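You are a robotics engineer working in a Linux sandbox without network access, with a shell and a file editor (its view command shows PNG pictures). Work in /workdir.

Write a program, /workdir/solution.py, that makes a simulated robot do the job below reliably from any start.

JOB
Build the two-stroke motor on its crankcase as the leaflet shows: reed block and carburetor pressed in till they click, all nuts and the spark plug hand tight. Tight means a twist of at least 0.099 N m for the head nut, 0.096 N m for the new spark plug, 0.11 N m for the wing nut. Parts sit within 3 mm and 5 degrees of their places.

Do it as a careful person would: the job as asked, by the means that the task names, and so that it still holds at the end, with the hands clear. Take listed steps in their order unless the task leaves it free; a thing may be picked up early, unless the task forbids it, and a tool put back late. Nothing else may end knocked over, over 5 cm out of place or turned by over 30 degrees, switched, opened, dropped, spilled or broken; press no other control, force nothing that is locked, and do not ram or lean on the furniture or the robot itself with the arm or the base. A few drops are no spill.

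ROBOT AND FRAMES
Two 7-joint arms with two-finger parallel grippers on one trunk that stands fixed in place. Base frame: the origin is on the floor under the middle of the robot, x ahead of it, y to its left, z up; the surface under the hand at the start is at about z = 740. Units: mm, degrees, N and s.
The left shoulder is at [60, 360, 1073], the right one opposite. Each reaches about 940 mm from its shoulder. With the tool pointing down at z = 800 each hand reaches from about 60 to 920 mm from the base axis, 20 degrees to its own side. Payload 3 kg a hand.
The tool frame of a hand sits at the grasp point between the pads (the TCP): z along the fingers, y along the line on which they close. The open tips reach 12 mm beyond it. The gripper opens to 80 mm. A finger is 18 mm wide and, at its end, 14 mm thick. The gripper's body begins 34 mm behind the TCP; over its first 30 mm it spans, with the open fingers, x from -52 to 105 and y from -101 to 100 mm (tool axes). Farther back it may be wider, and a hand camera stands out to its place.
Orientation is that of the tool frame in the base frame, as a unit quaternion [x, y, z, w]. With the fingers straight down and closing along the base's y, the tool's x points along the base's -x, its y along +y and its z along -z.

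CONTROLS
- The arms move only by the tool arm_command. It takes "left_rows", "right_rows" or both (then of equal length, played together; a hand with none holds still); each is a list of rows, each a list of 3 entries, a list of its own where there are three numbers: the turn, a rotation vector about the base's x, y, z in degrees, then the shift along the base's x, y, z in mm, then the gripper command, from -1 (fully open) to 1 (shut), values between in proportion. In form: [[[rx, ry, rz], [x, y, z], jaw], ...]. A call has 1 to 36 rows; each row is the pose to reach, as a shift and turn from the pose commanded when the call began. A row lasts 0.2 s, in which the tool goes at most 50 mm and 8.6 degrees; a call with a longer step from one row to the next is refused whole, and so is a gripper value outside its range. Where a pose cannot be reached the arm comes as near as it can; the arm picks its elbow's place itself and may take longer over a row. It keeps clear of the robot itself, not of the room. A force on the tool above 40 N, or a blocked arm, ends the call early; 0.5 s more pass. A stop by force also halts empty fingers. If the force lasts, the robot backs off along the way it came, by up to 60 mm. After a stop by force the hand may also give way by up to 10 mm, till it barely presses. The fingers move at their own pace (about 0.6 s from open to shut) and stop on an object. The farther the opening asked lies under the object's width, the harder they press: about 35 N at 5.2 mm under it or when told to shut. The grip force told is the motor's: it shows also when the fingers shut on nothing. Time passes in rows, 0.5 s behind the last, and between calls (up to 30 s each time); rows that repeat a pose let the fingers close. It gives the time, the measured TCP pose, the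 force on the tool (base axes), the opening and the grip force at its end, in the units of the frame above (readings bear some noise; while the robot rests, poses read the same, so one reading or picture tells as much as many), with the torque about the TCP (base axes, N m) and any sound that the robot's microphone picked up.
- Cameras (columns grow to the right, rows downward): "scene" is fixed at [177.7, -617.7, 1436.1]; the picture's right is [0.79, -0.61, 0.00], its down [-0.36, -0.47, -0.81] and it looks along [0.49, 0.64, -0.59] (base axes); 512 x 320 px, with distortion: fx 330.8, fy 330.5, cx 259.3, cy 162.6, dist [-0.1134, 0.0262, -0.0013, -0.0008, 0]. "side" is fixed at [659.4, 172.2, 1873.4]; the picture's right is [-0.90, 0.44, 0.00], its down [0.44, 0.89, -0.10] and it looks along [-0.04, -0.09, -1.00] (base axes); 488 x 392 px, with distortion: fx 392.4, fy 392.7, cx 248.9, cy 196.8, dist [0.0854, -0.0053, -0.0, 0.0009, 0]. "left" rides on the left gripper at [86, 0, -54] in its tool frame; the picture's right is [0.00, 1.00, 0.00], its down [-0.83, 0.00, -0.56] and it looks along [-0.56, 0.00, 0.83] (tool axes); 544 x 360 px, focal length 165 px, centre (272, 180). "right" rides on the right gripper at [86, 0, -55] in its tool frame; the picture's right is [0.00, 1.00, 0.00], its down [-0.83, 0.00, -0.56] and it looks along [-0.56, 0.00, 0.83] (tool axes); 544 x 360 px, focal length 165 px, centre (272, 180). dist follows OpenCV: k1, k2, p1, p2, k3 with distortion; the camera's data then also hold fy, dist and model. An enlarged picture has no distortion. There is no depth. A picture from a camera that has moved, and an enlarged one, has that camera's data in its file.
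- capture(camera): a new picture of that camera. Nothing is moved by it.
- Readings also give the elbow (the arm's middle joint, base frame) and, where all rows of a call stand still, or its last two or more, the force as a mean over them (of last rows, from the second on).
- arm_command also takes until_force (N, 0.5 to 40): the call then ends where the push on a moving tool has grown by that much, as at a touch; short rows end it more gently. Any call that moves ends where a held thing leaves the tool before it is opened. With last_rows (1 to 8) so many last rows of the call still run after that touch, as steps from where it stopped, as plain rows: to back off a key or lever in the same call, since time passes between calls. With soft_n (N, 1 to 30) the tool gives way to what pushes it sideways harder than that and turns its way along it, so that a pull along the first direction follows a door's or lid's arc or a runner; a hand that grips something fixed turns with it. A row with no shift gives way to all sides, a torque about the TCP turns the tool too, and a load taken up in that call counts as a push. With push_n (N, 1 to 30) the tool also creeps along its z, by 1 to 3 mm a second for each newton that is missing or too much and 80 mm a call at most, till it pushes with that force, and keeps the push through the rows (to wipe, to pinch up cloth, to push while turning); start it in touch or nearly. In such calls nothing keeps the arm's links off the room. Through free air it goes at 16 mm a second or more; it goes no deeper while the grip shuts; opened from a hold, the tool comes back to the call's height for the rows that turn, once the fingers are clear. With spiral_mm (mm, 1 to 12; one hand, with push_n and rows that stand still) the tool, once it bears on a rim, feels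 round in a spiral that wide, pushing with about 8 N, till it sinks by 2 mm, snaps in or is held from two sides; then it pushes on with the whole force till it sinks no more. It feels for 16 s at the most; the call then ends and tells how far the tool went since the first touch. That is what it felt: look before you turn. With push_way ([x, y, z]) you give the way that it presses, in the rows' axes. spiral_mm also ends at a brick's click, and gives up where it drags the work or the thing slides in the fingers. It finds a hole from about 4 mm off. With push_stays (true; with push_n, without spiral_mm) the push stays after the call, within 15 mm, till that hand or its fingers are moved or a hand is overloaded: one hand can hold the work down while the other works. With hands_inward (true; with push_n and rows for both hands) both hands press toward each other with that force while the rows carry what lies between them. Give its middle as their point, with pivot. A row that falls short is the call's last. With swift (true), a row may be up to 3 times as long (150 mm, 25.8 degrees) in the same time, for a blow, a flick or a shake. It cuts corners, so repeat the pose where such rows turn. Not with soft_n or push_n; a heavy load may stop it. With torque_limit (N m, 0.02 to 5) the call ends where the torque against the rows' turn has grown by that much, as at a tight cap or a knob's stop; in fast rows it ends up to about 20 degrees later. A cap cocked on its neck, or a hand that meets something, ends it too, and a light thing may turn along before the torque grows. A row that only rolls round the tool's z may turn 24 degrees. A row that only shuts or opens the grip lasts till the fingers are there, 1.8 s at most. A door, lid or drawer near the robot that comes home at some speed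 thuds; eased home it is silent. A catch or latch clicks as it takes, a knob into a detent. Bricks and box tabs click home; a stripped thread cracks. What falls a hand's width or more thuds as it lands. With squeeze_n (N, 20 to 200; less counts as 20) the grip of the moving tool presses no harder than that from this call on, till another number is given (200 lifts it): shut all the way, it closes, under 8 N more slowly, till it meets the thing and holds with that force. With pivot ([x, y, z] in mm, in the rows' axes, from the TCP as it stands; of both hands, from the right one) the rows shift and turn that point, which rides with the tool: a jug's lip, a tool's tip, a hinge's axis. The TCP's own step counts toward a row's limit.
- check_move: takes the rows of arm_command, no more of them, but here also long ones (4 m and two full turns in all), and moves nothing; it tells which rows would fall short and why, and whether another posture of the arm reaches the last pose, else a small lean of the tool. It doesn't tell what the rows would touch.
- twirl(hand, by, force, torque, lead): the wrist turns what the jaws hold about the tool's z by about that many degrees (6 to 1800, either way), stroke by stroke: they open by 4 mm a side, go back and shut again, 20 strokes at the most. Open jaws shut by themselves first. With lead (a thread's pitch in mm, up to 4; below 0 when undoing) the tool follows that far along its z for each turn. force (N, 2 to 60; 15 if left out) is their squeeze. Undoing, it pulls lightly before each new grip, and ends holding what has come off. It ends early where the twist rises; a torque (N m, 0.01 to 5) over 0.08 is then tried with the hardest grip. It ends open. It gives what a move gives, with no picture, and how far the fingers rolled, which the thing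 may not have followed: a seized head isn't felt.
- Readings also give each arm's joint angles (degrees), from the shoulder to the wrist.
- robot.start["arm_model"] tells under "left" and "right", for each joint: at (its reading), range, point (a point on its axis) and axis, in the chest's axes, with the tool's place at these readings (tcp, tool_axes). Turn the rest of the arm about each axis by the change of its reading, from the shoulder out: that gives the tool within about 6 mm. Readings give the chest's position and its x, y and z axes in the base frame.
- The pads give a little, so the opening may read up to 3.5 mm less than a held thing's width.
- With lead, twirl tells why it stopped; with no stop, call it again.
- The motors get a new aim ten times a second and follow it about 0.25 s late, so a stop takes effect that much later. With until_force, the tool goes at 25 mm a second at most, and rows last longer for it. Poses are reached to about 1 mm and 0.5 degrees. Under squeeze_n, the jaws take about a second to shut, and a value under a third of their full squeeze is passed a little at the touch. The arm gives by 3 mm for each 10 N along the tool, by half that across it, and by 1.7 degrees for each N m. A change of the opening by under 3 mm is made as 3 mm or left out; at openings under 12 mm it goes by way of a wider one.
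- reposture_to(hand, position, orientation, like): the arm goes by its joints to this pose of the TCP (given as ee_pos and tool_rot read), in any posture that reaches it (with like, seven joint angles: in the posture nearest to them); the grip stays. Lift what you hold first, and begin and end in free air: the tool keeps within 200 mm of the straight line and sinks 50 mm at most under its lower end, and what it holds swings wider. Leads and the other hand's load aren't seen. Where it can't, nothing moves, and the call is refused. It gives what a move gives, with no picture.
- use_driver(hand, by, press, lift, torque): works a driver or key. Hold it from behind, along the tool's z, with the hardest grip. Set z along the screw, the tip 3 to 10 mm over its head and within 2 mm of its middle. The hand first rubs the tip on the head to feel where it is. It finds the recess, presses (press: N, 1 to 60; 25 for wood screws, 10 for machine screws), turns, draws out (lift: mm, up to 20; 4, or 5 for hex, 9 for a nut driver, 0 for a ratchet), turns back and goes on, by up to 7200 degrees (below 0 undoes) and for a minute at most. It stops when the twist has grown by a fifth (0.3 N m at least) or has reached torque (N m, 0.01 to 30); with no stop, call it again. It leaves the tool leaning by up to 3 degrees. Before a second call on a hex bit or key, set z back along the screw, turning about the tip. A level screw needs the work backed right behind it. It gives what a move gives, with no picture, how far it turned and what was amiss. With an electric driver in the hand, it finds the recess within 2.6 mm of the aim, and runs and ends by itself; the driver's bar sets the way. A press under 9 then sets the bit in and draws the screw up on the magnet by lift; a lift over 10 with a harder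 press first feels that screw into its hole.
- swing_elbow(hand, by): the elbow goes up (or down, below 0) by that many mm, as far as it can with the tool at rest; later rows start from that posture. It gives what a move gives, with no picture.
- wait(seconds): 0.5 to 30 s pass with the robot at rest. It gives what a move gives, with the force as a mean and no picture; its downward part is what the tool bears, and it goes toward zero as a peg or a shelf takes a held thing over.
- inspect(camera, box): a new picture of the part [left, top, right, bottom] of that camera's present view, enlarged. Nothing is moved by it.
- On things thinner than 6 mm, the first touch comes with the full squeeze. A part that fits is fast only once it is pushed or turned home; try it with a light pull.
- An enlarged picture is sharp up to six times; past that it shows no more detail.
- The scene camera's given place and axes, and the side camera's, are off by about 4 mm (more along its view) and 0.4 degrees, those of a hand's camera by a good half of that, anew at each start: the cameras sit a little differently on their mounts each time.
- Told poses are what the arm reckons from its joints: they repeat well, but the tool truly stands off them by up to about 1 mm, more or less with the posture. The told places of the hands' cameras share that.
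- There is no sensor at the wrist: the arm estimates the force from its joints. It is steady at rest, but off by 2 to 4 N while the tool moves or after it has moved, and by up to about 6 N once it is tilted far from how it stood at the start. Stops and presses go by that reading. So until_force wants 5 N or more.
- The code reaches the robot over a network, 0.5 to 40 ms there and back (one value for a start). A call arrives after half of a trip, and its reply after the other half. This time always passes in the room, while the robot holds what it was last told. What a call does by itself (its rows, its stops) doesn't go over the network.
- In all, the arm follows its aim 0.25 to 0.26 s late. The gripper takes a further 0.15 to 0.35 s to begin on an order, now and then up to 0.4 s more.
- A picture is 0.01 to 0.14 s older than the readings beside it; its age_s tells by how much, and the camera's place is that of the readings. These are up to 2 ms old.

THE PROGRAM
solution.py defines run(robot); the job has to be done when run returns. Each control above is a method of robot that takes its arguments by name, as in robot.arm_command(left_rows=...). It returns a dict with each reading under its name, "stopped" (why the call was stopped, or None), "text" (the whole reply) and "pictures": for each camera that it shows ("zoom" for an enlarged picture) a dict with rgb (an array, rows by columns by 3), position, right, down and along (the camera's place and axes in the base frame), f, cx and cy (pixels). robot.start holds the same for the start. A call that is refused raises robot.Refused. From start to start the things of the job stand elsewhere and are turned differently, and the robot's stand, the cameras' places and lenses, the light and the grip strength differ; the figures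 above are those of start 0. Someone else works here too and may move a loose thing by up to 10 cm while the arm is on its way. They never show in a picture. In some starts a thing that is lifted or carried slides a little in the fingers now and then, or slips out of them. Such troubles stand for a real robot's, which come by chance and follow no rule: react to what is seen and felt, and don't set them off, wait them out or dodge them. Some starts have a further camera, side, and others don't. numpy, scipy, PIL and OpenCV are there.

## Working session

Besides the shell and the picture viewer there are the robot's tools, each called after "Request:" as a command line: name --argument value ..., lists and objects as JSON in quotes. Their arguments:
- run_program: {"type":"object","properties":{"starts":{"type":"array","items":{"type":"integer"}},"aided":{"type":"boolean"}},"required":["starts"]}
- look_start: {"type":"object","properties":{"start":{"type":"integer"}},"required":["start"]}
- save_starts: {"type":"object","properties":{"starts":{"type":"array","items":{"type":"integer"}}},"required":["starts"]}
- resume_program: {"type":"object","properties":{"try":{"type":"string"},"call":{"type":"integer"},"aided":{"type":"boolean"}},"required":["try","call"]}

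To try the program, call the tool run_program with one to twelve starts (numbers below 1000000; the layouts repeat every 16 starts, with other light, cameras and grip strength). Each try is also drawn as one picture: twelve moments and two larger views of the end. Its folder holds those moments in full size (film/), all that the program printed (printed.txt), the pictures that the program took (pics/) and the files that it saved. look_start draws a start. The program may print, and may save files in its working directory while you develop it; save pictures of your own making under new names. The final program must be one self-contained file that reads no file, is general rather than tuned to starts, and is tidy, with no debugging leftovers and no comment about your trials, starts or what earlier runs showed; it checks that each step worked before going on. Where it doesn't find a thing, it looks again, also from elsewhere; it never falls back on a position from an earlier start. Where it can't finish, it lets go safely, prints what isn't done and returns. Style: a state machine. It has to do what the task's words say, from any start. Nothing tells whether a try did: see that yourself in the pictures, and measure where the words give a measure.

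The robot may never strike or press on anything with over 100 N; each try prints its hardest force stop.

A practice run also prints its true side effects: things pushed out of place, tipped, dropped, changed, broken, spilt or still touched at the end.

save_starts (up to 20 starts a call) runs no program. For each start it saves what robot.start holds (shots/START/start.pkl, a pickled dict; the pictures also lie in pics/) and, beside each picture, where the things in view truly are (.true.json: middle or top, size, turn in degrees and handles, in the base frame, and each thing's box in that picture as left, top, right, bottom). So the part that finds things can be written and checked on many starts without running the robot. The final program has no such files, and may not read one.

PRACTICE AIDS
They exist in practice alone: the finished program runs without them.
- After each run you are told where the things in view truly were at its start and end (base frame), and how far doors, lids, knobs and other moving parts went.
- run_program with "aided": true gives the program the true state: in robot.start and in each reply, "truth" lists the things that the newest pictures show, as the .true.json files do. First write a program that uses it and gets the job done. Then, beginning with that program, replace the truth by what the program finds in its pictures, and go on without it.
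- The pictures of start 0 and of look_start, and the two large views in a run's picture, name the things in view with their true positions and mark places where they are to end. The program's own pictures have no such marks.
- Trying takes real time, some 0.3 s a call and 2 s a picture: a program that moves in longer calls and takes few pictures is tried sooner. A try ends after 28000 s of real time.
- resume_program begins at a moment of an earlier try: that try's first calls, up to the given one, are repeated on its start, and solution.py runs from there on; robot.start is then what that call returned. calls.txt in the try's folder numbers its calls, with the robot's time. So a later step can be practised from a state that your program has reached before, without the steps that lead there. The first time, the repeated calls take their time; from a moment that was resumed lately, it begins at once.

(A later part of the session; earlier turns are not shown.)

View /workdir/pics/m.png

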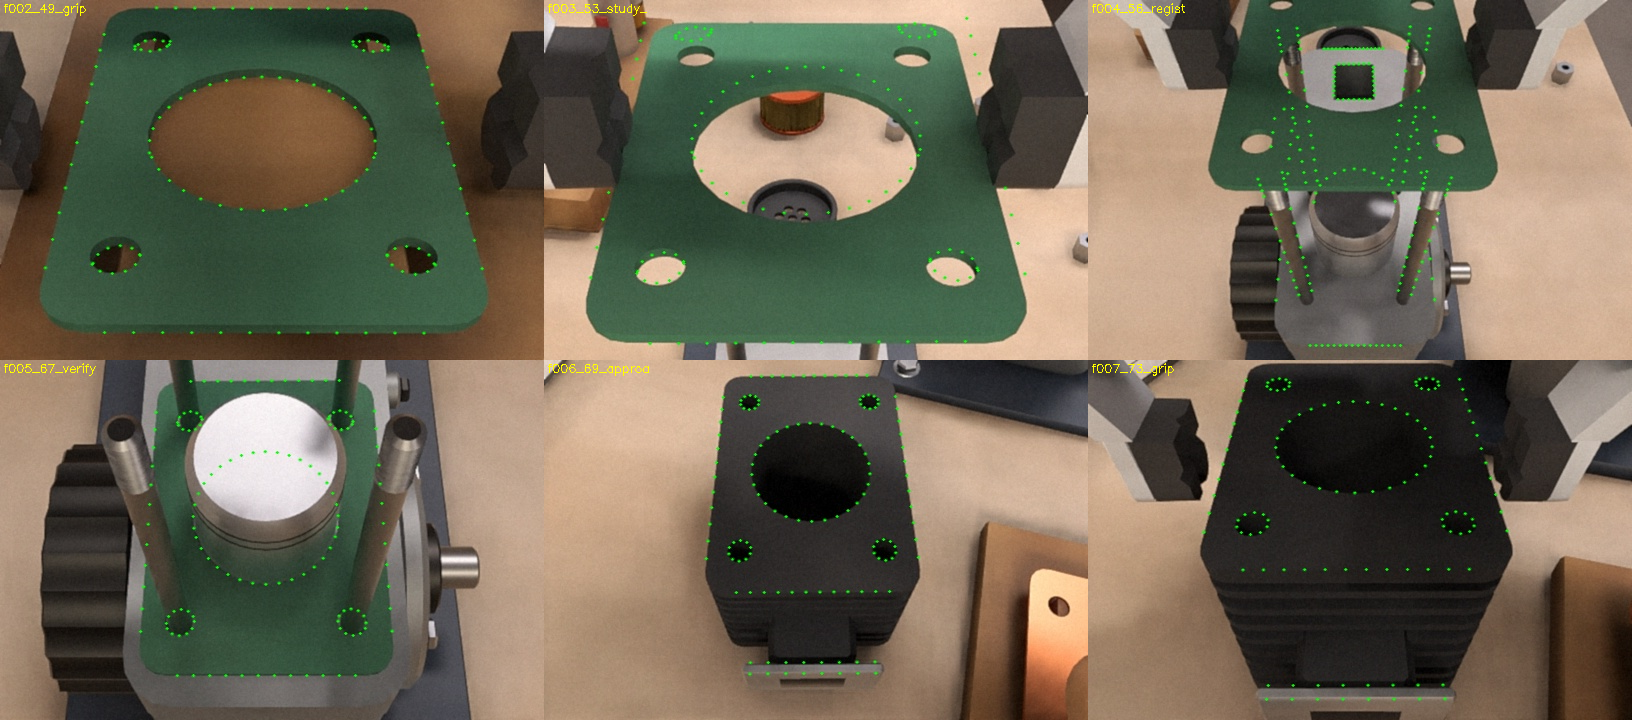

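```bash
cd /workdir; ls; ls dev; wc -l dev/*.py; ls runs
```

```text
dev
pics
runs
shots
solution.py
start0
base0.py
build.py
lay0.pkl
lay1.pkl
lay10.pkl
lay11.pkl
lay12.pkl
lay13.pkl
lay14.pkl
lay15.pkl
lay2.pkl
lay3.pkl
lay4.pkl
lay5.pkl
lay6.pkl
lay7.pkl
lay8.pkl
lay9.pkl
lib.py
lib2.py
lib3.py
m1.py
m2.py
m3.py
m4.py
m5.py
m6.py
m7.py
measure.py
mklay.py
mont.py
p1_geo.py
p2_view.py
p3_shapes.py
p3b_parts.py
p4_hand.py
p5_plan.py
p5b_find.py
p6_job.py
pic.py
t1.py
t2.py
t3.py
t4.py
t5.py
t6.py
t7.py
t8.py
t9.py
x_dev.py
x_survey.py
    36 dev/base0.py
    16 dev/build.py
     4 dev/lib.py
    15 dev/lib2.py
     7 dev/lib3.py
    19 dev/m1.py
    30 dev/m2.py
    38 dev/m3.py
    37 dev/m4.py
    18 dev/m5.py
    10 dev/m6.py
    22 dev/m7.py
    52 dev/measure.py
    12 dev/mklay.py
    12 dev/mont.py
   181 dev/p1_geo.py
   242 dev/p2_view.py
   110 dev/p3_shapes.py
   102 dev/p3b_parts.py
   153 dev/p4_hand.py
   111 dev/p5_plan.py
    44 dev/p5b_find.py
   359 dev/p6_job.py
    19 dev/pic.py
    17 dev/t1.py
    26 dev/t2.py
    24 dev/t3.py
    18 dev/t4.py
    13 dev/t5.py
    20 dev/t6.py
    17 dev/t7.py
    22 dev/t8.py
    21 dev/t9.py
   104 dev/x_dev.py
    44 dev/x_survey.py
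  1975 total
002_start0
003_start0
004_start0
005_start0
006_start16
007_start0
008_start1
008_start2
008_start3
008_start4
008_start5
008_start6
008_start7
008_start8
009_start3
```

```bash
cd /workdir; cat dev/p1_geo.py dev/p2_view.py
```

```text
import functools
import itertools
import math
from dataclasses import dataclass

import cv2
import numpy as np
from scipy.spatial.transform import Rotation

UP = np.array([0.0, 0.0, 1.0])


# ---------------------------------------------------------------- frames

def frame(shift=(0, 0, 0), yaw=0.0, pitch=0.0, roll=0.0):
    """A 4 x 4 pose from a place and turns (degrees) about z, then the new y, then the new x."""
    pose = np.eye(4)
    pose[:3, :3] = Rotation.from_euler("ZYX", [yaw, pitch, roll], degrees=True).as_matrix()
    pose[:3, 3] = shift
    return pose


def inverse(pose):
    out = np.eye(4)
    out[:3, :3] = pose[:3, :3].T
    out[:3, 3] = -pose[:3, :3].T @ pose[:3, 3]
    return out


def apply(pose, points):
    return np.asarray(points, float) @ pose[:3, :3].T + pose[:3, 3]


def shifted(pose, by):
    out = pose.copy()
    out[:3, 3] += by
    return out


def nudged(pose, step):
    """The pose shifted by step[:3] and turned in place by the rotation vector step[3:] (radians)."""
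    out = shifted(pose, step[:3])
    out[:3, :3] = Rotation.from_rotvec(step[3:]).as_matrix() @ pose[:3, :3]
    return out


def turn_between(start, end):
    """The rotation vector (degrees, outer axes) that turns one pose into the other."""
    return Rotation.from_matrix(end[:3, :3] @ start[:3, :3].T).as_rotvec(degrees=True)


def yaw_of(pose):
    return math.degrees(math.atan2(pose[1, 0], pose[0, 0]))


def tilt_of(pose):
    return math.degrees(math.acos(min(1.0, max(-1.0, pose[2, 2]))))


def wrapped(angle, period=360.0):
    return (angle + period / 2) % period - period / 2


def norm(vector):
    return float(np.linalg.norm(vector))


def unit(vectors):
    return vectors / np.maximum(np.linalg.norm(vectors, axis=-1, keepdims=True), 1e-9)


# ---------------------------------------------------------------- shapes

class Solid:
    """An upright prism whose outline is a rectangle with round corners; a disc is all corner."""

    def __init__(self, half_x, half_y, corner, low, high, at=(0, 0), pose=None):
        self.half = np.array([half_x, half_y, (high - low) / 2], float)
        self.corner = corner
        self.pose = frame((at[0], at[1], (low + high) / 2))
        if pose is not None:
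            self.pose = pose @ self.pose

    def placed(self, pose):
        return Solid(*self.half[:2], self.corner, -self.half[2], self.half[2], pose=pose @ self.pose)

    def distance(self, points):
        """Signed distance of points from the surface."""
        local = np.abs(apply(inverse(self.pose), points)) - self.half
        flat = local[..., :2] + self.corner
        across = np.linalg.norm(np.maximum(flat, 0), axis=-1) + np.minimum(flat.max(-1), 0) - self.corner
        both = np.stack([across, local[..., 2]], -1)
        return np.linalg.norm(np.maximum(both, 0), axis=-1) + np.minimum(both.max(-1), 0)

    def points(self, spacing):
        """Points all over the surface."""
        marks = [np.linspace(-half, half, math.ceil(2 * half / spacing) + 1) for half in self.half]
        faces = [np.meshgrid(*marks[:axis], marks[axis][[0, -1]], *marks[axis + 1:]) for axis in range(3)]
        local = np.vstack([np.stack(face, -1).reshape(-1, 3) for face in faces])
        core = np.clip(local[:, :2], self.corner - self.half[:2], self.half[:2] - self.corner)
        beyond = local[:, :2] - core
        local[:, :2] = core + unit(beyond) * np.minimum(np.linalg.norm(beyond, axis=1, keepdims=True), self.corner)
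        return apply(self.pose, local)

    def hides(self, points, eye):
        """Which of the points lie behind this solid as seen from the eye."""
        to_local = inverse(self.pose)
        start = apply(to_local, points)
        way = apply(to_local, eye) - start
        way[np.abs(way) < 1e-9] = 1e-9
        ends = np.stack([(-self.half - start) / way, (self.half - start) / way])
        enter, leave = np.maximum(ends.min(0).max(1), 0), np.minimum(ends.max(0).min(1), 1)
        hidden = np.zeros(len(start), bool)
        crossing = np.flatnonzero(enter < leave)
        if len(crossing):
            steps = enter[crossing, None] + (leave - enter)[crossing, None] * np.linspace(0.03, 0.97, 9)
            inside = start[crossing, None] + steps[..., None] * way[crossing, None]
            hidden[crossing] = self.distance(apply(self.pose, inside)).min(1) < -0.25
        return hidden


def disc(radius, low, high, at=(0, 0)):
    return Solid(radius, radius, radius, low, high, at)


def edge_rows(points, tangents, radius=0.0):
    """Edge samples as rows: place, tangent, the side it is seen from (zero for all) and a rod's signed radius."""
    count = len(points)
    return np.column_stack([points, unit(tangents), np.zeros((count, 3)), np.full(count, radius)])


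def ring(radius, z, at=(0, 0), count=24):
    angles = np.linspace(0, 2 * np.pi, count, endpoint=False)
    cos, sin = np.cos(angles), np.sin(angles)
    return edge_rows(np.column_stack([at[0] + radius * cos, at[1] + radius * sin, np.full(count, z)]),
                     np.column_stack([-sin, cos, 0 * cos]))


def line(start, end, count, radius=0.0):
    start, end = np.array(start, float), np.array(end, float)
    steps = (np.arange(count)[:, None] + 0.5) / count
    return edge_rows(start + steps * (end - start), np.tile(end - start, (count, 1)), radius)


def rod(radius, low, high, at=(0, 0), count=6):
    return np.vstack([line((*at, low), (*at, high), count, side * radius) for side in (-1, 1)])


def polygon(corners, z, trim, count):
    corners = np.column_stack([corners, np.full(len(corners), z)])
    return np.vstack([line(a + trim * unit(b - a), b - trim * unit(b - a), count)
                      for a, b in zip(corners, np.roll(corners, -1, axis=0))])


def rectangle(half_x, half_y, corner, z, at=(0, 0), count=12):
    return polygon(np.array([(1, 1), (-1, 1), (-1, -1), (1, -1)]) * (half_x, half_y) + at, z, corner, count)


def hexagon_corners(flats):
    angles = np.radians(30 + 60 * np.arange(6))
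    return np.column_stack([np.cos(angles), np.sin(angles)]) * flats / math.sqrt(3)


def hexagon(flats, z, count=5):
    return polygon(hexagon_corners(flats), z, 0.06 * flats, count)


def near(edges, side=1):
    """Of a level outline, only the half that lies toward the eye."""
    out = edges.copy()
    out[:, 6:9] = side * np.cross(edges[:, 3:6], UP)
    return out


def far(edges):
    return near(edges, -1)


def moved_edges(edges, pose):
    turn = pose[:3, :3].T
    return np.column_stack([apply(pose, edges[:, :3]), edges[:, 3:6] @ turn, edges[:, 6:9] @ turn, edges[:, 9]])


# ---------------------------------------------------------------- pictures

class View:
    """A hand camera's picture, its corrected pose and the edge fields that shapes are matched against."""

    def __init__(self, picture, correction):
        axes = np.column_stack([picture["right"], picture["down"], picture["along"]])
        self.told = np.eye(4)
        self.told[:3, :3] = Rotation.from_matrix(axes).as_matrix()
        self.told[:3, 3] = picture["position"]
        self.pose = self.told @ correction
        self.focal = float(picture["f"])
        self.centre = np.array([picture["cx"], picture["cy"]], float) - 0.5
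        self.rgb = np.asarray(picture["rgb"], np.float32)[..., :3]
        self.size = np.array(self.rgb.shape[1::-1])
        self.blockers = []
        mix = np.array([[0.3, 0.5, 0.2], [1.2, -1.2, 0.0], [0.6, 0.6, -1.2]], np.float32)
        self.tones = cv2.GaussianBlur(np.log(self.rgb + 25) @ mix.T, (0, 0), 0.8)
        self.tones[..., 1:] = cv2.GaussianBlur(self.tones[..., 1:], (0, 0), 0.8)
        self.grain = float(np.median(np.linalg.norm(self.tones[:, 2:] - self.tones[:, :-2], axis=-1))) / 2 + 0.001
        self.fields = {}

    @property
    def eye(self):
        return self.pose[:3, 3]

    def project(self, points):
        local = apply(inverse(self.pose), points)
        return self.centre + self.focal * local[..., :2] / np.maximum(local[..., 2:], 1.0)

    def frames(self, points, border=4):
        pixels = self.project(points)
        return np.all((pixels > border) & (pixels < self.size - 1 - border), axis=-1)

    def unhidden(self, points, solids=()):
        seen = np.ones(len(points), bool)
        for solid in itertools.chain(solids, self.blockers):
            if seen.any():
                seen[seen] = ~solid.hides(points[seen], self.eye)
        return seen

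    def facing(self, edges):
        return edges[np.sum(edges[:, 6:9] * (self.eye - edges[:, :3]), axis=1) >= 0]

    def seen(self, shape, pose, framed=True):
        """The shape's edge samples that this view can show, and their share of those that face it."""
        edges = self.facing(moved_edges(shape.edges, pose))
        points = self.outline(edges)[0]
        keep = self.frames(points) if framed else np.ones(len(points), bool)
        keep[keep] = self.unhidden(points[keep], shape.placed(pose))
        return edges[keep], keep.mean()

    def outline(self, edges):
        """Where edge samples lie as seen from here: places, pixels and the edges' normals in the picture."""
        points, tangents, radius = edges[:, :3], edges[:, 3:6], edges[:, 9:]
        side = np.cross(tangents, points - self.eye)
        share = np.minimum(np.abs(radius) / np.maximum(np.linalg.norm(side, axis=1, keepdims=True), 1e-6), 0.9)
        toward = unit(np.cross(tangents, side))
        points = points + radius * np.sqrt(1 - share ** 2) * unit(side) + np.abs(radius) * share * toward
        pixels = self.project(points)
        along = unit(self.project(points + 0.1 * tangents) - pixels)
        return points, pixels, np.column_stack([-along[:, 1], along[:, 0]])

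    def field(self, blur):
        """Per pixel, how clearly an edge runs there and which way, as a complex number of the doubled angle."""
        if blur not in self.fields:
            self.fields[blur] = edge_field(self.tones, blur)
        return self.fields[blur]

    def colour(self, points):
        return sample(self.rgb, self.project(points)[None])[0]

    def nearest_edges(self, pixels, normals, reach):
        """For each sample the offset along its normal to the likeliest edge, and that edge's weight."""
        steps = np.arange(-2 * reach - 1.5, 2 * reach + 1.6, 0.5)
        along = np.column_stack([normals[:, 1], -normals[:, 0]])
        spots = pixels[:, None] + steps[None, :, None] * normals[:, None]
        profile = sum(sample(self.tones, spots + side * along[:, None]) for side in (-2, -1, 0, 1, 2)) / 5
        slope = np.linalg.norm(profile[:, 2:] - profile[:, :-2], axis=-1)
        before, middle, after = slope[:, :-2], slope[:, 1:-1], slope[:, 2:]
        peaks = np.where((middle >= before) & (middle > after), middle, 0)
        best = np.argmax(np.sqrt(peaks) * np.exp(-0.5 * (steps[2:-2] / reach) ** 2), axis=1)
        a, b, c, peak = (values[np.arange(len(best)), best] for values in (before, middle, after, peaks))
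        offset = steps[2:-2][best] + 0.25 * np.clip((a - c) / np.minimum(a - 2 * b + c, -1e-9), -2, 2)
        return offset, peak ** 2 / (peak ** 2 + (2.5 * self.grain + 0.004) ** 2)


def sample(image, pixels):
    pixels = np.clip(pixels, -1e4, 1e4).astype(np.float32)
    return cv2.remap(image, pixels[..., 0], pixels[..., 1], cv2.INTER_LINEAR, borderMode=cv2.BORDER_REPLICATE)


def edge_field(tones, blur):
    smooth = cv2.GaussianBlur(tones, (0, 0), 0.6 * blur)
    dx = cv2.Sobel(smooth, cv2.CV_32F, 1, 0, scale=0.125)
    dy = cv2.Sobel(smooth, cv2.CV_32F, 0, 1, scale=0.125)
    parts = np.stack([(dx * dx - dy * dy).sum(-1), (2 * dx * dy).sum(-1), (dx * dx + dy * dy).sum(-1)], -1)
    parts = cv2.GaussianBlur(parts, (0, 0), 0.6 * blur)
    floor = 6 * float(np.percentile(parts[..., 2], 35)) + (0.012 / blur) ** 2
    around = cv2.GaussianBlur(parts[..., 2], (0, 0), 2.5 * blur)
    return parts[..., :2] / (parts[..., 2:] + 0.35 * around[..., None] + floor)


def doubled(normals):
    return np.stack([normals[..., 0] ** 2 - normals[..., 1] ** 2, 2 * normals[..., 0] * normals[..., 1]], -1)


# ---------------------------------------------------------------- matching shapes to pictures

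def match(view, shape, pose, shifts, blur):
    """How well the picture bears out the shape's edges at the pose moved by each of the shifts (up to 1)."""
    edges, share = view.seen(shape, pose, framed=False)
    scores = np.zeros(len(shifts))
    if len(edges) < 8:
        return scores
    points, _, normals = view.outline(edges)
    local = apply(inverse(view.pose), points).astype(np.float32)
    moves = (shifts @ view.pose[:3, :3]).astype(np.float32)
    wanted, field = doubled(normals).astype(np.float32), view.field(blur)

    def total(chosen, samples):
        x, y, z = (moves[chosen, None, axis] + local[None, samples, axis] for axis in range(3))
        scale = np.float32(view.focal) / np.maximum(z, 1)
        found = cv2.remap(field, x * scale + np.float32(view.centre[0]), y * scale + np.float32(view.centre[1]),
                          cv2.INTER_LINEAR)
        return found.reshape(len(found), -1) @ wanted[samples].ravel()

    chosen = np.arange(len(shifts))
    if len(shifts) > 400:
        chosen = np.argsort(-total(chosen, slice(0, None, max(1, len(edges) // 22))))[:200]
    scores[chosen] = total(chosen, slice(None)) / len(edges)
    return scores * min(1.0, share / shape.usual_share)


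def blur_for(view, place, step):
    pixels = step * view.focal / max(apply(inverse(view.pose), place)[2], 30.0)
    return min((1.2, 1.7, 2.4, 3.4, 4.8, 6.8), key=lambda blur: abs(math.log(blur / (0.7 * pixels))))


def grid(half, step, axes=(0, 1)):
    marks = np.arange(-int(half / step), int(half / step) + 1) * step
    shifts = np.zeros((len(marks) ** 2, 3))
    shifts[:, axes[0]], shifts[:, axes[1]] = (values.ravel() for values in np.meshgrid(marks, marks))
    return shifts


def turned(pose, yaw):
    return nudged(pose, np.array([0, 0, 0, 0, 0, math.radians(yaw)]))


def yaw_steps(shape, step, span=360.0):
    count = math.ceil(min(span, shape.period) / math.degrees(1.3 * step / shape.radius))
    return (np.arange(count) - count // 2) * min(span, shape.period) / count if shape.period else [0.0]


def peaks(view, shape, pose, half, step, span=360.0, count=1):
    """The best matching poses within a square about the pose, as (score, pose)."""
    shifts, yaws = grid(half, step), yaw_steps(shape, step, span)
    blur = blur_for(view, pose[:3, 3], step)
    scores = np.array([match(view, shape, turned(pose, yaw), shifts, blur) for yaw in yaws])
    best, found = scores.max(0), []
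    for _ in range(count):
        index = int(np.argmax(best))
        found.append((best[index], shifted(turned(pose, yaws[np.argmax(scores[:, index])]), shifts[index])))
        best = np.where(np.linalg.norm(shifts - shifts[index], axis=1) < max(0.5 * shape.radius, 6), -1, best)
    return found


def edge_equations(view, shape, pose, reach):
    """Linear equations that tie small changes of the shape's pose and of the camera's to the edges found."""
    edges, _ = view.seen(shape, pose)
    if len(edges) < 6:
        return np.zeros((0, 12)), np.zeros(0), np.zeros(0)
    points, pixels, normals = view.outline(edges)
    offsets, weights = view.nearest_edges(pixels, normals, reach)
    local = apply(inverse(view.pose), points)
    by_local = np.column_stack([normals, -np.sum(normals * local[:, :2], axis=1) / local[:, 2]])
    by_local *= view.focal / local[:, 2:]
    by_outer = by_local @ view.pose[:3, :3].T
    rows = np.hstack([by_outer, np.cross(points - pose[:3, 3], by_outer), -by_local, -np.cross(local, by_local)])
    return rows, offsets, weights


def solve_robustly(rows, offsets, weights, stiffness, slack, scale):
    """Least squares that plays stray edges down, with springs that pull the unknowns toward `slack`."""
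    step = np.zeros(len(slack))
    for _ in range(6):
        trust = weights / (1 + ((offsets - rows @ step) / scale) ** 2)
        weighted = rows.T * trust
        step = np.linalg.solve(weighted @ rows + np.diag(stiffness), weighted @ offsets + stiffness * slack)
    return step


def springs(spread):
    return 1 / np.r_[spread[:3], np.radians(spread[3:])] ** 2


def pose_error(pose, goal):
    return np.r_[goal[:3, 3] - pose[:3, 3], np.radians(turn_between(pose, goal))]


def fit(views, shape, pose, spread, reaches=(5, 4, 3, 2, 1.5), expected=None):
    """The pose at which the shape's edges lie on the pictures'; spread tells how far each of the six
    coordinates (mm, degrees) may stray from the expected pose."""
    expected = pose if expected is None else expected
    for reach in reaches:
        rows, offsets, weights = map(np.concatenate, zip(*(edge_equations(view, shape, pose, reach) for view in views)))
        step = solve_robustly(rows[:, :6], offsets, weights, springs(spread), pose_error(pose, expected), max(reach / 2.5, 0.6))
        pose = nudged(pose, step)
    return pose


def clarity(view, shape, pose):
    """How well one view bears out a fitted pose, up to 1; None where it shows too little of the shape."""
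    edges, share = view.seen(shape, pose)
    if share < 0.6 * shape.usual_share or len(edges) < 12:
        return None
    _, pixels, normals = view.outline(edges)
    return float(np.mean(np.sum(sample(view.field(1.2), pixels[None])[0] * doubled(normals), axis=1)))


def calibrate(views, shape, pose):
    """The camera's offset on its mount and the shape's pose that make views from all round agree."""
    correction, strays = np.eye(4), np.zeros((len(views), 3))
    stiffness = np.r_[springs(np.array([50, 50, 50, 0.05, 0.05, 20])), 4 * springs(np.array([2.5] * 3 + [0.25] * 3)),
                      np.full(strays.size, 4 / 0.15 ** 2)]
    for reach in (10, 8, 6, 4, 3, 2, 1.5, 1.5):
        blocks = []
        for index, view in enumerate(views):
            rows, offsets, weights = edge_equations(view, shape, pose, reach)
            own = np.zeros((len(rows), strays.size))
            own[:, 3 * index:3 * index + 3] = -rows[:, :3]
            blocks.append((np.hstack([rows, own]), offsets, weights))
        slack = np.r_[np.zeros(3), np.cross(pose[:3, 2], UP), pose_error(correction, np.eye(4)), -strays.ravel()]
        step = solve_robustly(*map(np.concatenate, zip(*blocks)), stiffness, slack, max(reach / 2.5, 0.6))
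        pose, correction = nudged(pose, step[:6]), correction @ nudged(np.eye(4), step[6:12])
        strays += step[12:].reshape(-1, 3)
        for view, stray in zip(views, strays):
            view.pose = shifted(view.told @ correction, stray)
    return correction, pose
```

```bash
cd /workdir; cat dev/p3_shapes.py dev/p3b_parts.py
```

```text
# ---------------------------------------------------------------- the things on the bench

class Shape:
    """A thing's edges and solids about its own origin, which lies on its axis in the face it sits on."""

    def __init__(self, edges, solids, period, step, usual_share=0.7):
        self.edges, self.solids = np.vstack(edges), solids
        self.period, self.step, self.usual_share = period, step, usual_share
        self.radius = float(np.linalg.norm(self.edges[:, :2], axis=1).max())

    def placed(self, pose):
        return [solid.placed(pose) for solid in self.solids]

    def hull(self):
        return np.vstack([solid.points(12) for solid in self.solids])


STUDS = [(x, y) for x in (-27.0, 27.0) for y in (-20.0, 20.0)]
STUD_TOP = 92.0
DECK_HEIGHT = 80.0
PORT = (102.0, 0.0)
RACK_HEIGHT = 26.0


def through_hole(radius, height, at=(0, 0), count=14):
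    return np.vstack([near(ring(radius, height, at, count)), far(ring(radius, 0, at, count))])


def wing_edges():
    angles = np.radians(np.linspace(-30, 130, 6))
    cos, sin, flat = np.cos(angles), np.sin(angles), np.zeros(6)
    rim = edge_rows(np.column_stack([6.73 * cos, flat, 4.89 * sin]), np.column_stack([-6.73 * sin, flat, 4.89 * cos]))
    return np.vstack([moved_edges(rim, frame(yaw=yaw) @ frame((10.4, face, 11.75), pitch=-63))
                      for yaw in (0, 180) for face in (-1.12, 1.12)])


def upright_corners(flats, low, high, count=4):
    return np.vstack([line((*corner, low), (*corner, high), count) for corner in hexagon_corners(flats)])


def leaflet_shape():
    lean = frame((0, 0, 4), roll=-30)
    corners = apply(lean, [(-210, 0, 0), (210, 0, 0), (210, 0, 300), (-210, 0, 300)])
    return Shape([line(a, b, count) for a, b, count in zip(corners, np.roll(corners, -1, 0), (40, 20, 10, 20))],
                 [Solid(211, 4, 0, -3, 300, (0, 4), lean)], 360, 5.0, 0.5)


CRANKCASE = Shape(
    [rectangle(88, 33, 14, 0, (42, 0), 16), rectangle(14.3, 11.3, 1, 0, PORT, 7), rectangle(115, 62, 3, -76, (40, 0), 16),
     far(ring(15.5, 33.3)), *(rod(2.68, 4, 76, stud, 9) for stud in STUDS), *(rod(2.95, 80, 90, stud, 4) for stud in STUDS)],
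    [Solid(88, 33, 13, -76, 0, (42, 0)), Solid(115, 62, 0, -80, -76, (40, 0)), disc(17.7, 0, 31),
     Solid(32, 12, 0, -70, -8, (0, 45)), Solid(32, 15, 0, -70, -8, (0, -48)),
     *(disc(2.65, 0, STUD_TOP, stud) for stud in STUDS)], 360, 4.0, 0.6)
LEAFLET = leaflet_shape()
BOARD = Shape(
    [far(rectangle(120, 70, 3, 9.5, count=16)), near(rectangle(120, 70, 3, 0, count=16)),
     *(line((-104, y, 18), (104, y, 18), 12) for y in (-47.6, -40.4))],
    [Solid(120, 70, 0, 0, 10), Solid(105, 3.7, 0, 10, 18, (0, -44)), *(Solid(30, 21, 0, 10, 20, (x, 28.5)) for x in (-60, 60))],
    360, 4.0)
RACK = Shape(
    [rectangle(105, 30, 3, 25.5, count=14), near(rectangle(105, 30, 3, 0, count=14))],
    [Solid(105, 30, 0, 0, RACK_HEIGHT)], 180, 4.0)
GASKET = Shape(
    [far(rectangle(39, 29, 7, 1.5)), near(rectangle(39, 29, 7, 0)), through_hole(18.1, 1.5, count=36),
     *(through_hole(3.33, 1.5, stud, 12) for stud in STUDS)],
    [Solid(39, 29, 6, 0.7, 0.8)], 180, 2.5)
CYLINDER = Shape(
    [rectangle(39, 29, 7, 52), ring(18, 52, count=30), *(ring(3.1, 52, stud, 10) for stud in STUDS),
     near(rectangle(39, 28.7, 7, 0, count=8)), line((-52, -20, 32), (-52, 20, 32), 8), line((-55, -20, 32), (-55, 20, 32), 8)],
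    [Solid(39, 29, 6, 0, 52), Solid(8, 20, 0, 8, 32, (-47, 0))], 360, 2.5)
HEAD = Shape(
    [*(ring(3.15, 24, stud, 12) for stud in STUDS), *(far(ring(7.5, 24, stud, 18)) for stud in STUDS),
     ring(5.1, 27, count=16), far(ring(10.3, 26)), near(rectangle(39, 29, 7, 0, count=8))],
    [Solid(39, 29, 6, 0, 24), disc(10, 24, 27)], 180, 1.6)
WASHER = Shape(
    [far(ring(7.15, 3.1)), near(ring(7.15, 0.3)), near(ring(3.6, 3.5, count=16)), far(ring(3.2, 3.0, count=16))],
    [disc(7.1, 0, 3.2)], 0, 1.1)
NUT = Shape(
    [hexagon(13, 12), ring(3.2, 12, count=18), near(hexagon(13, 0, 2)), upright_corners(13, 1, 11, 2)],
    [disc(6.9, 0, 12)], 60, 1.1)
PLUG = Shape(
    [hexagon(16, 21.6, 3), near(hexagon(16, 12.2, 3)), rod(7.75, 1, 11, count=4), near(ring(7.75, 0, count=18)),
     rod(5.45, 24, 34, count=5), rod(5.0, 37, 47, count=3), rod(3, 49, 54.5, count=4), far(ring(2.9, 55.5, count=10))],
    [disc(5, -10, 0), disc(7.7, 0, 12), disc(8.3, 12, 21.6), disc(5.3, 21.6, 47), disc(3, 47, 56)], 60, 1.5)
REED = Shape(
    [ring(15.4, 21, count=30), ring(10.3, 21), near(ring(15.5, 16.3)), near(ring(15.5, 11)),
     far(rectangle(21, 17.8, 5, 9, count=8)), near(rectangle(21, 17.8, 5, 0, count=8))],
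    [Solid(14, 11, 0, -20, 0), Solid(21, 18, 4, 0, 9), disc(15.4, 9, 21)], 180, 1.8)
CARBURETOR = Shape(
    [rod(2.27, 46, 70, count=6), rod(2.4, 74, 83, count=3), ring(14, 42, count=28), ring(10, 42), ring(4.8, 42, count=12),
     rod(14, 2, 40), near(ring(14, 0)), ring(14.8, 29.7, (26, 0), 28), near(ring(14.8, 22.8, (26, 0))),
     near(ring(13.7, 6.9, (26, 0)))],
    [disc(10, -10, 0), disc(14, 0, 42), disc(2.3, 42, 85), disc(14.8, 22.8, 29.7, (26, 0)), disc(13.7, 6, 23, (26, 0)),
     Solid(5, 2.5, 0, 23.5, 28.5, (45, 0)), Solid(3.5, 5, 0, 12, 35, (-17.5, 0))], 360, 2.0)
DISH = Shape(
    [far(ring(28, 10.7, count=48)), near(ring(27.9, 0, count=48)), near(ring(25, 10.7, count=24))],
    [disc(27.9, 0, 10.7)], 0, 2.0)
FILTER = Shape(
    [far(ring(23.5, 27.3, count=44)), ring(12.9, 27.3, count=28), near(ring(23.45, 0.3, count=44))],
    [disc(23.4, 0, 27.3)], 0, 2.0)
COVER = Shape(
    [far(ring(27.9, 8.8, count=48)), near(ring(27.9, 0, count=48)), near(ring(3.5, 9.7, count=14)), far(ring(2.9, 9.1, count=14))],
    [disc(27.9, 0, 9.2)], 0, 2.0)
WING_NUT = Shape(
    [far(ring(6.0, 8.9, count=30)), near(ring(5.8, 9, count=24)), near(ring(6.1, 0, count=14)),
     near(ring(3.4, 9, count=28)), far(ring(2.9, 8.5, count=28)), wing_edges()],
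    [disc(5.7, 0, 8.2), *(Solid(4.5, 1.1, 0, 7, 15.5, (side * 10, 0)) for side in (-1, 1))], 180, 1.1, 0.6)


# ---------------------------------------------------------------- the parts and the leaflet's steps

@dataclass(frozen=True)
class Grip:
    """How the fingers may take a part: across what width, with their ends how high over the part's origin, from which
    sides, leaning how far about the closing line (pitch) and across it (rock), and where along the part's x."""
    width: float
    tip: float
    angles: tuple
    pitch: int = 0
    rock: int = 0
    places: tuple = (0,)
    room: float = 8.0
    squeeze: float = 200.0

    @property
    def open_gap(self):
        return self.width + 2 * self.room


@dataclass(frozen=True)
class Tint:
    """Limits of a top face's colour: log of red over green, and of green over blue."""
    radius: float
    height: float
    red: tuple = (-0.25, 0.28)
    yellow: tuple = (-0.25, 0.28)


@dataclass(frozen=True, eq=False)
class Kind:
    """A kind of part. It lies `rest` above the bench, meets its guide `entry` above its seat and may be let go
    between the two heights of `release` above it."""
    name: str
    shape: Shape
    rest: float
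    tint: Tint
    grips: tuple
    entry: float
    release: tuple
    finish: str = "drop"
    clear: float = 0.5


@dataclass(eq=False)
class Thing:
    kind: Kind
    pose: np.ndarray

    @property
    def solids(self):
        return self.kind.shape.placed(self.pose)


BY_SIDES, BY_ENDS = (0, 180), (90, 270)
BY_FLATS = tuple(range(30, 390, 60))
ALL_ROUND = tuple(range(0, 360, 15))
GASKET_GRIPS = (Grip(58, -4, BY_SIDES, pitch=25, places=(0, -10, 10), squeeze=20),)

BASE_GASKET = Kind("base gasket", GASKET, 20, Tint(23, 1.5, (-1.5, -0.15), (-0.2, 0.8)), GASKET_GRIPS, STUD_TOP, (5, 64))
BARREL = Kind("cylinder", CYLINDER, 0, Tint(23, 52),
              (Grip(58, 41, BY_SIDES, pitch=30, rock=8, places=(0, -10, 10)),
               Grip(23.4, 39, BY_ENDS, pitch=25, places=(27.3,), room=3)), 90.5, (0, 9))
HEAD_GASKET = Kind("head gasket", GASKET, 20, Tint(23, 1.5, (0.1, 1.0), (0.1, 1.0)), GASKET_GRIPS, 38.5, (5, 16))
CYLINDER_HEAD = Kind("cylinder head", HEAD, 0, Tint(7.5, 27),
                     (Grip(58, 8, BY_SIDES, pitch=30, rock=8),), 37, (0, 6), clear=0.45)
HEAD_WASHER = Kind("washer", WASHER, 18, Tint(5.3, 3.5, (-0.2, 0.6), (0.25, 1.4)),
                   (Grip(14.2, -3, ALL_ROUND, room=6),), 13, (4, 8))
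HEAD_NUT = Kind("head nut", NUT, 0, Tint(5, 12), (Grip(13, 3, BY_FLATS, room=6),), 9.5, (0, 0), "screw")
SPARK_PLUG = Kind("spark plug", PLUG, RACK_HEIGHT, Tint(1, 55),
                  (Grip(10.9, 24, ALL_ROUND, pitch=50),), 10, (0, 0), "screw", 0.45)
REED_BLOCK = Kind("reed block", REED, RACK_HEIGHT, Tint(12.8, 21),
                  (Grip(30.8, 10.5, ALL_ROUND, pitch=50, room=6),), 20, (0, 0), "press")
CARB = Kind("carburetor", CARBURETOR, RACK_HEIGHT, Tint(12, 42),
            (Grip(4.6, 44, ALL_ROUND, pitch=50),), 10, (0, 0), "press", 0.45)
FILTER_DISH = Kind("filter dish", DISH, 0, Tint(19, 3), (Grip(56, 2, ALL_ROUND, pitch=25),), 43, (0, 0))
PLEATED_FILTER = Kind("pleated filter", FILTER, 0, Tint(18, 27.3, (0.3, 1.5), (0.2, 1.2)),
                      (Grip(47, 12, ALL_ROUND, pitch=25, squeeze=20),), 40, (0, 0))
FILTER_COVER = Kind("filter cover", COVER, 0, Tint(18, 9.7, (0.3, 1.8), (-0.3, 0.3)),
                    (Grip(56, 2, ALL_ROUND, pitch=25),), 12, (0, 0))
WING = Kind("wing nut", WING_NUT, 0, Tint(4.7, 9), (Grip(31, 5, BY_ENDS, room=6),), 9, (0, 0), "screw", 0.38)

CROSSWISE = [STUDS[index] for index in (3, 0, 1, 2)]

# Each step: the part, its seat in the crankcase's frame, and the part that guides it where the crankcase doesn't.
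STEPS = [
    (BASE_GASKET, (0, 0, 0), None),
    (BARREL, (0, 0, 1.5), None),
    (HEAD_GASKET, (0, 0, 53.5), None),
    (CYLINDER_HEAD, (0, 0, 55), None),
    *((HEAD_WASHER, (*stud, 79), None) for stud in CROSSWISE),
    *((HEAD_NUT, (*stud, 82.5), None) for stud in CROSSWISE),
    (SPARK_PLUG, (0, 0, 83), CYLINDER_HEAD),
    (REED_BLOCK, (*PORT, 0), None),
    (CARB, (*PORT, 21), REED_BLOCK),
    (FILTER_DISH, (*PORT, 63), CARB),
    (PLEATED_FILTER, (*PORT, 66), CARB),
    (FILTER_COVER, (*PORT, 88), CARB),
    (WING, (*PORT, 97), CARB),
]
```

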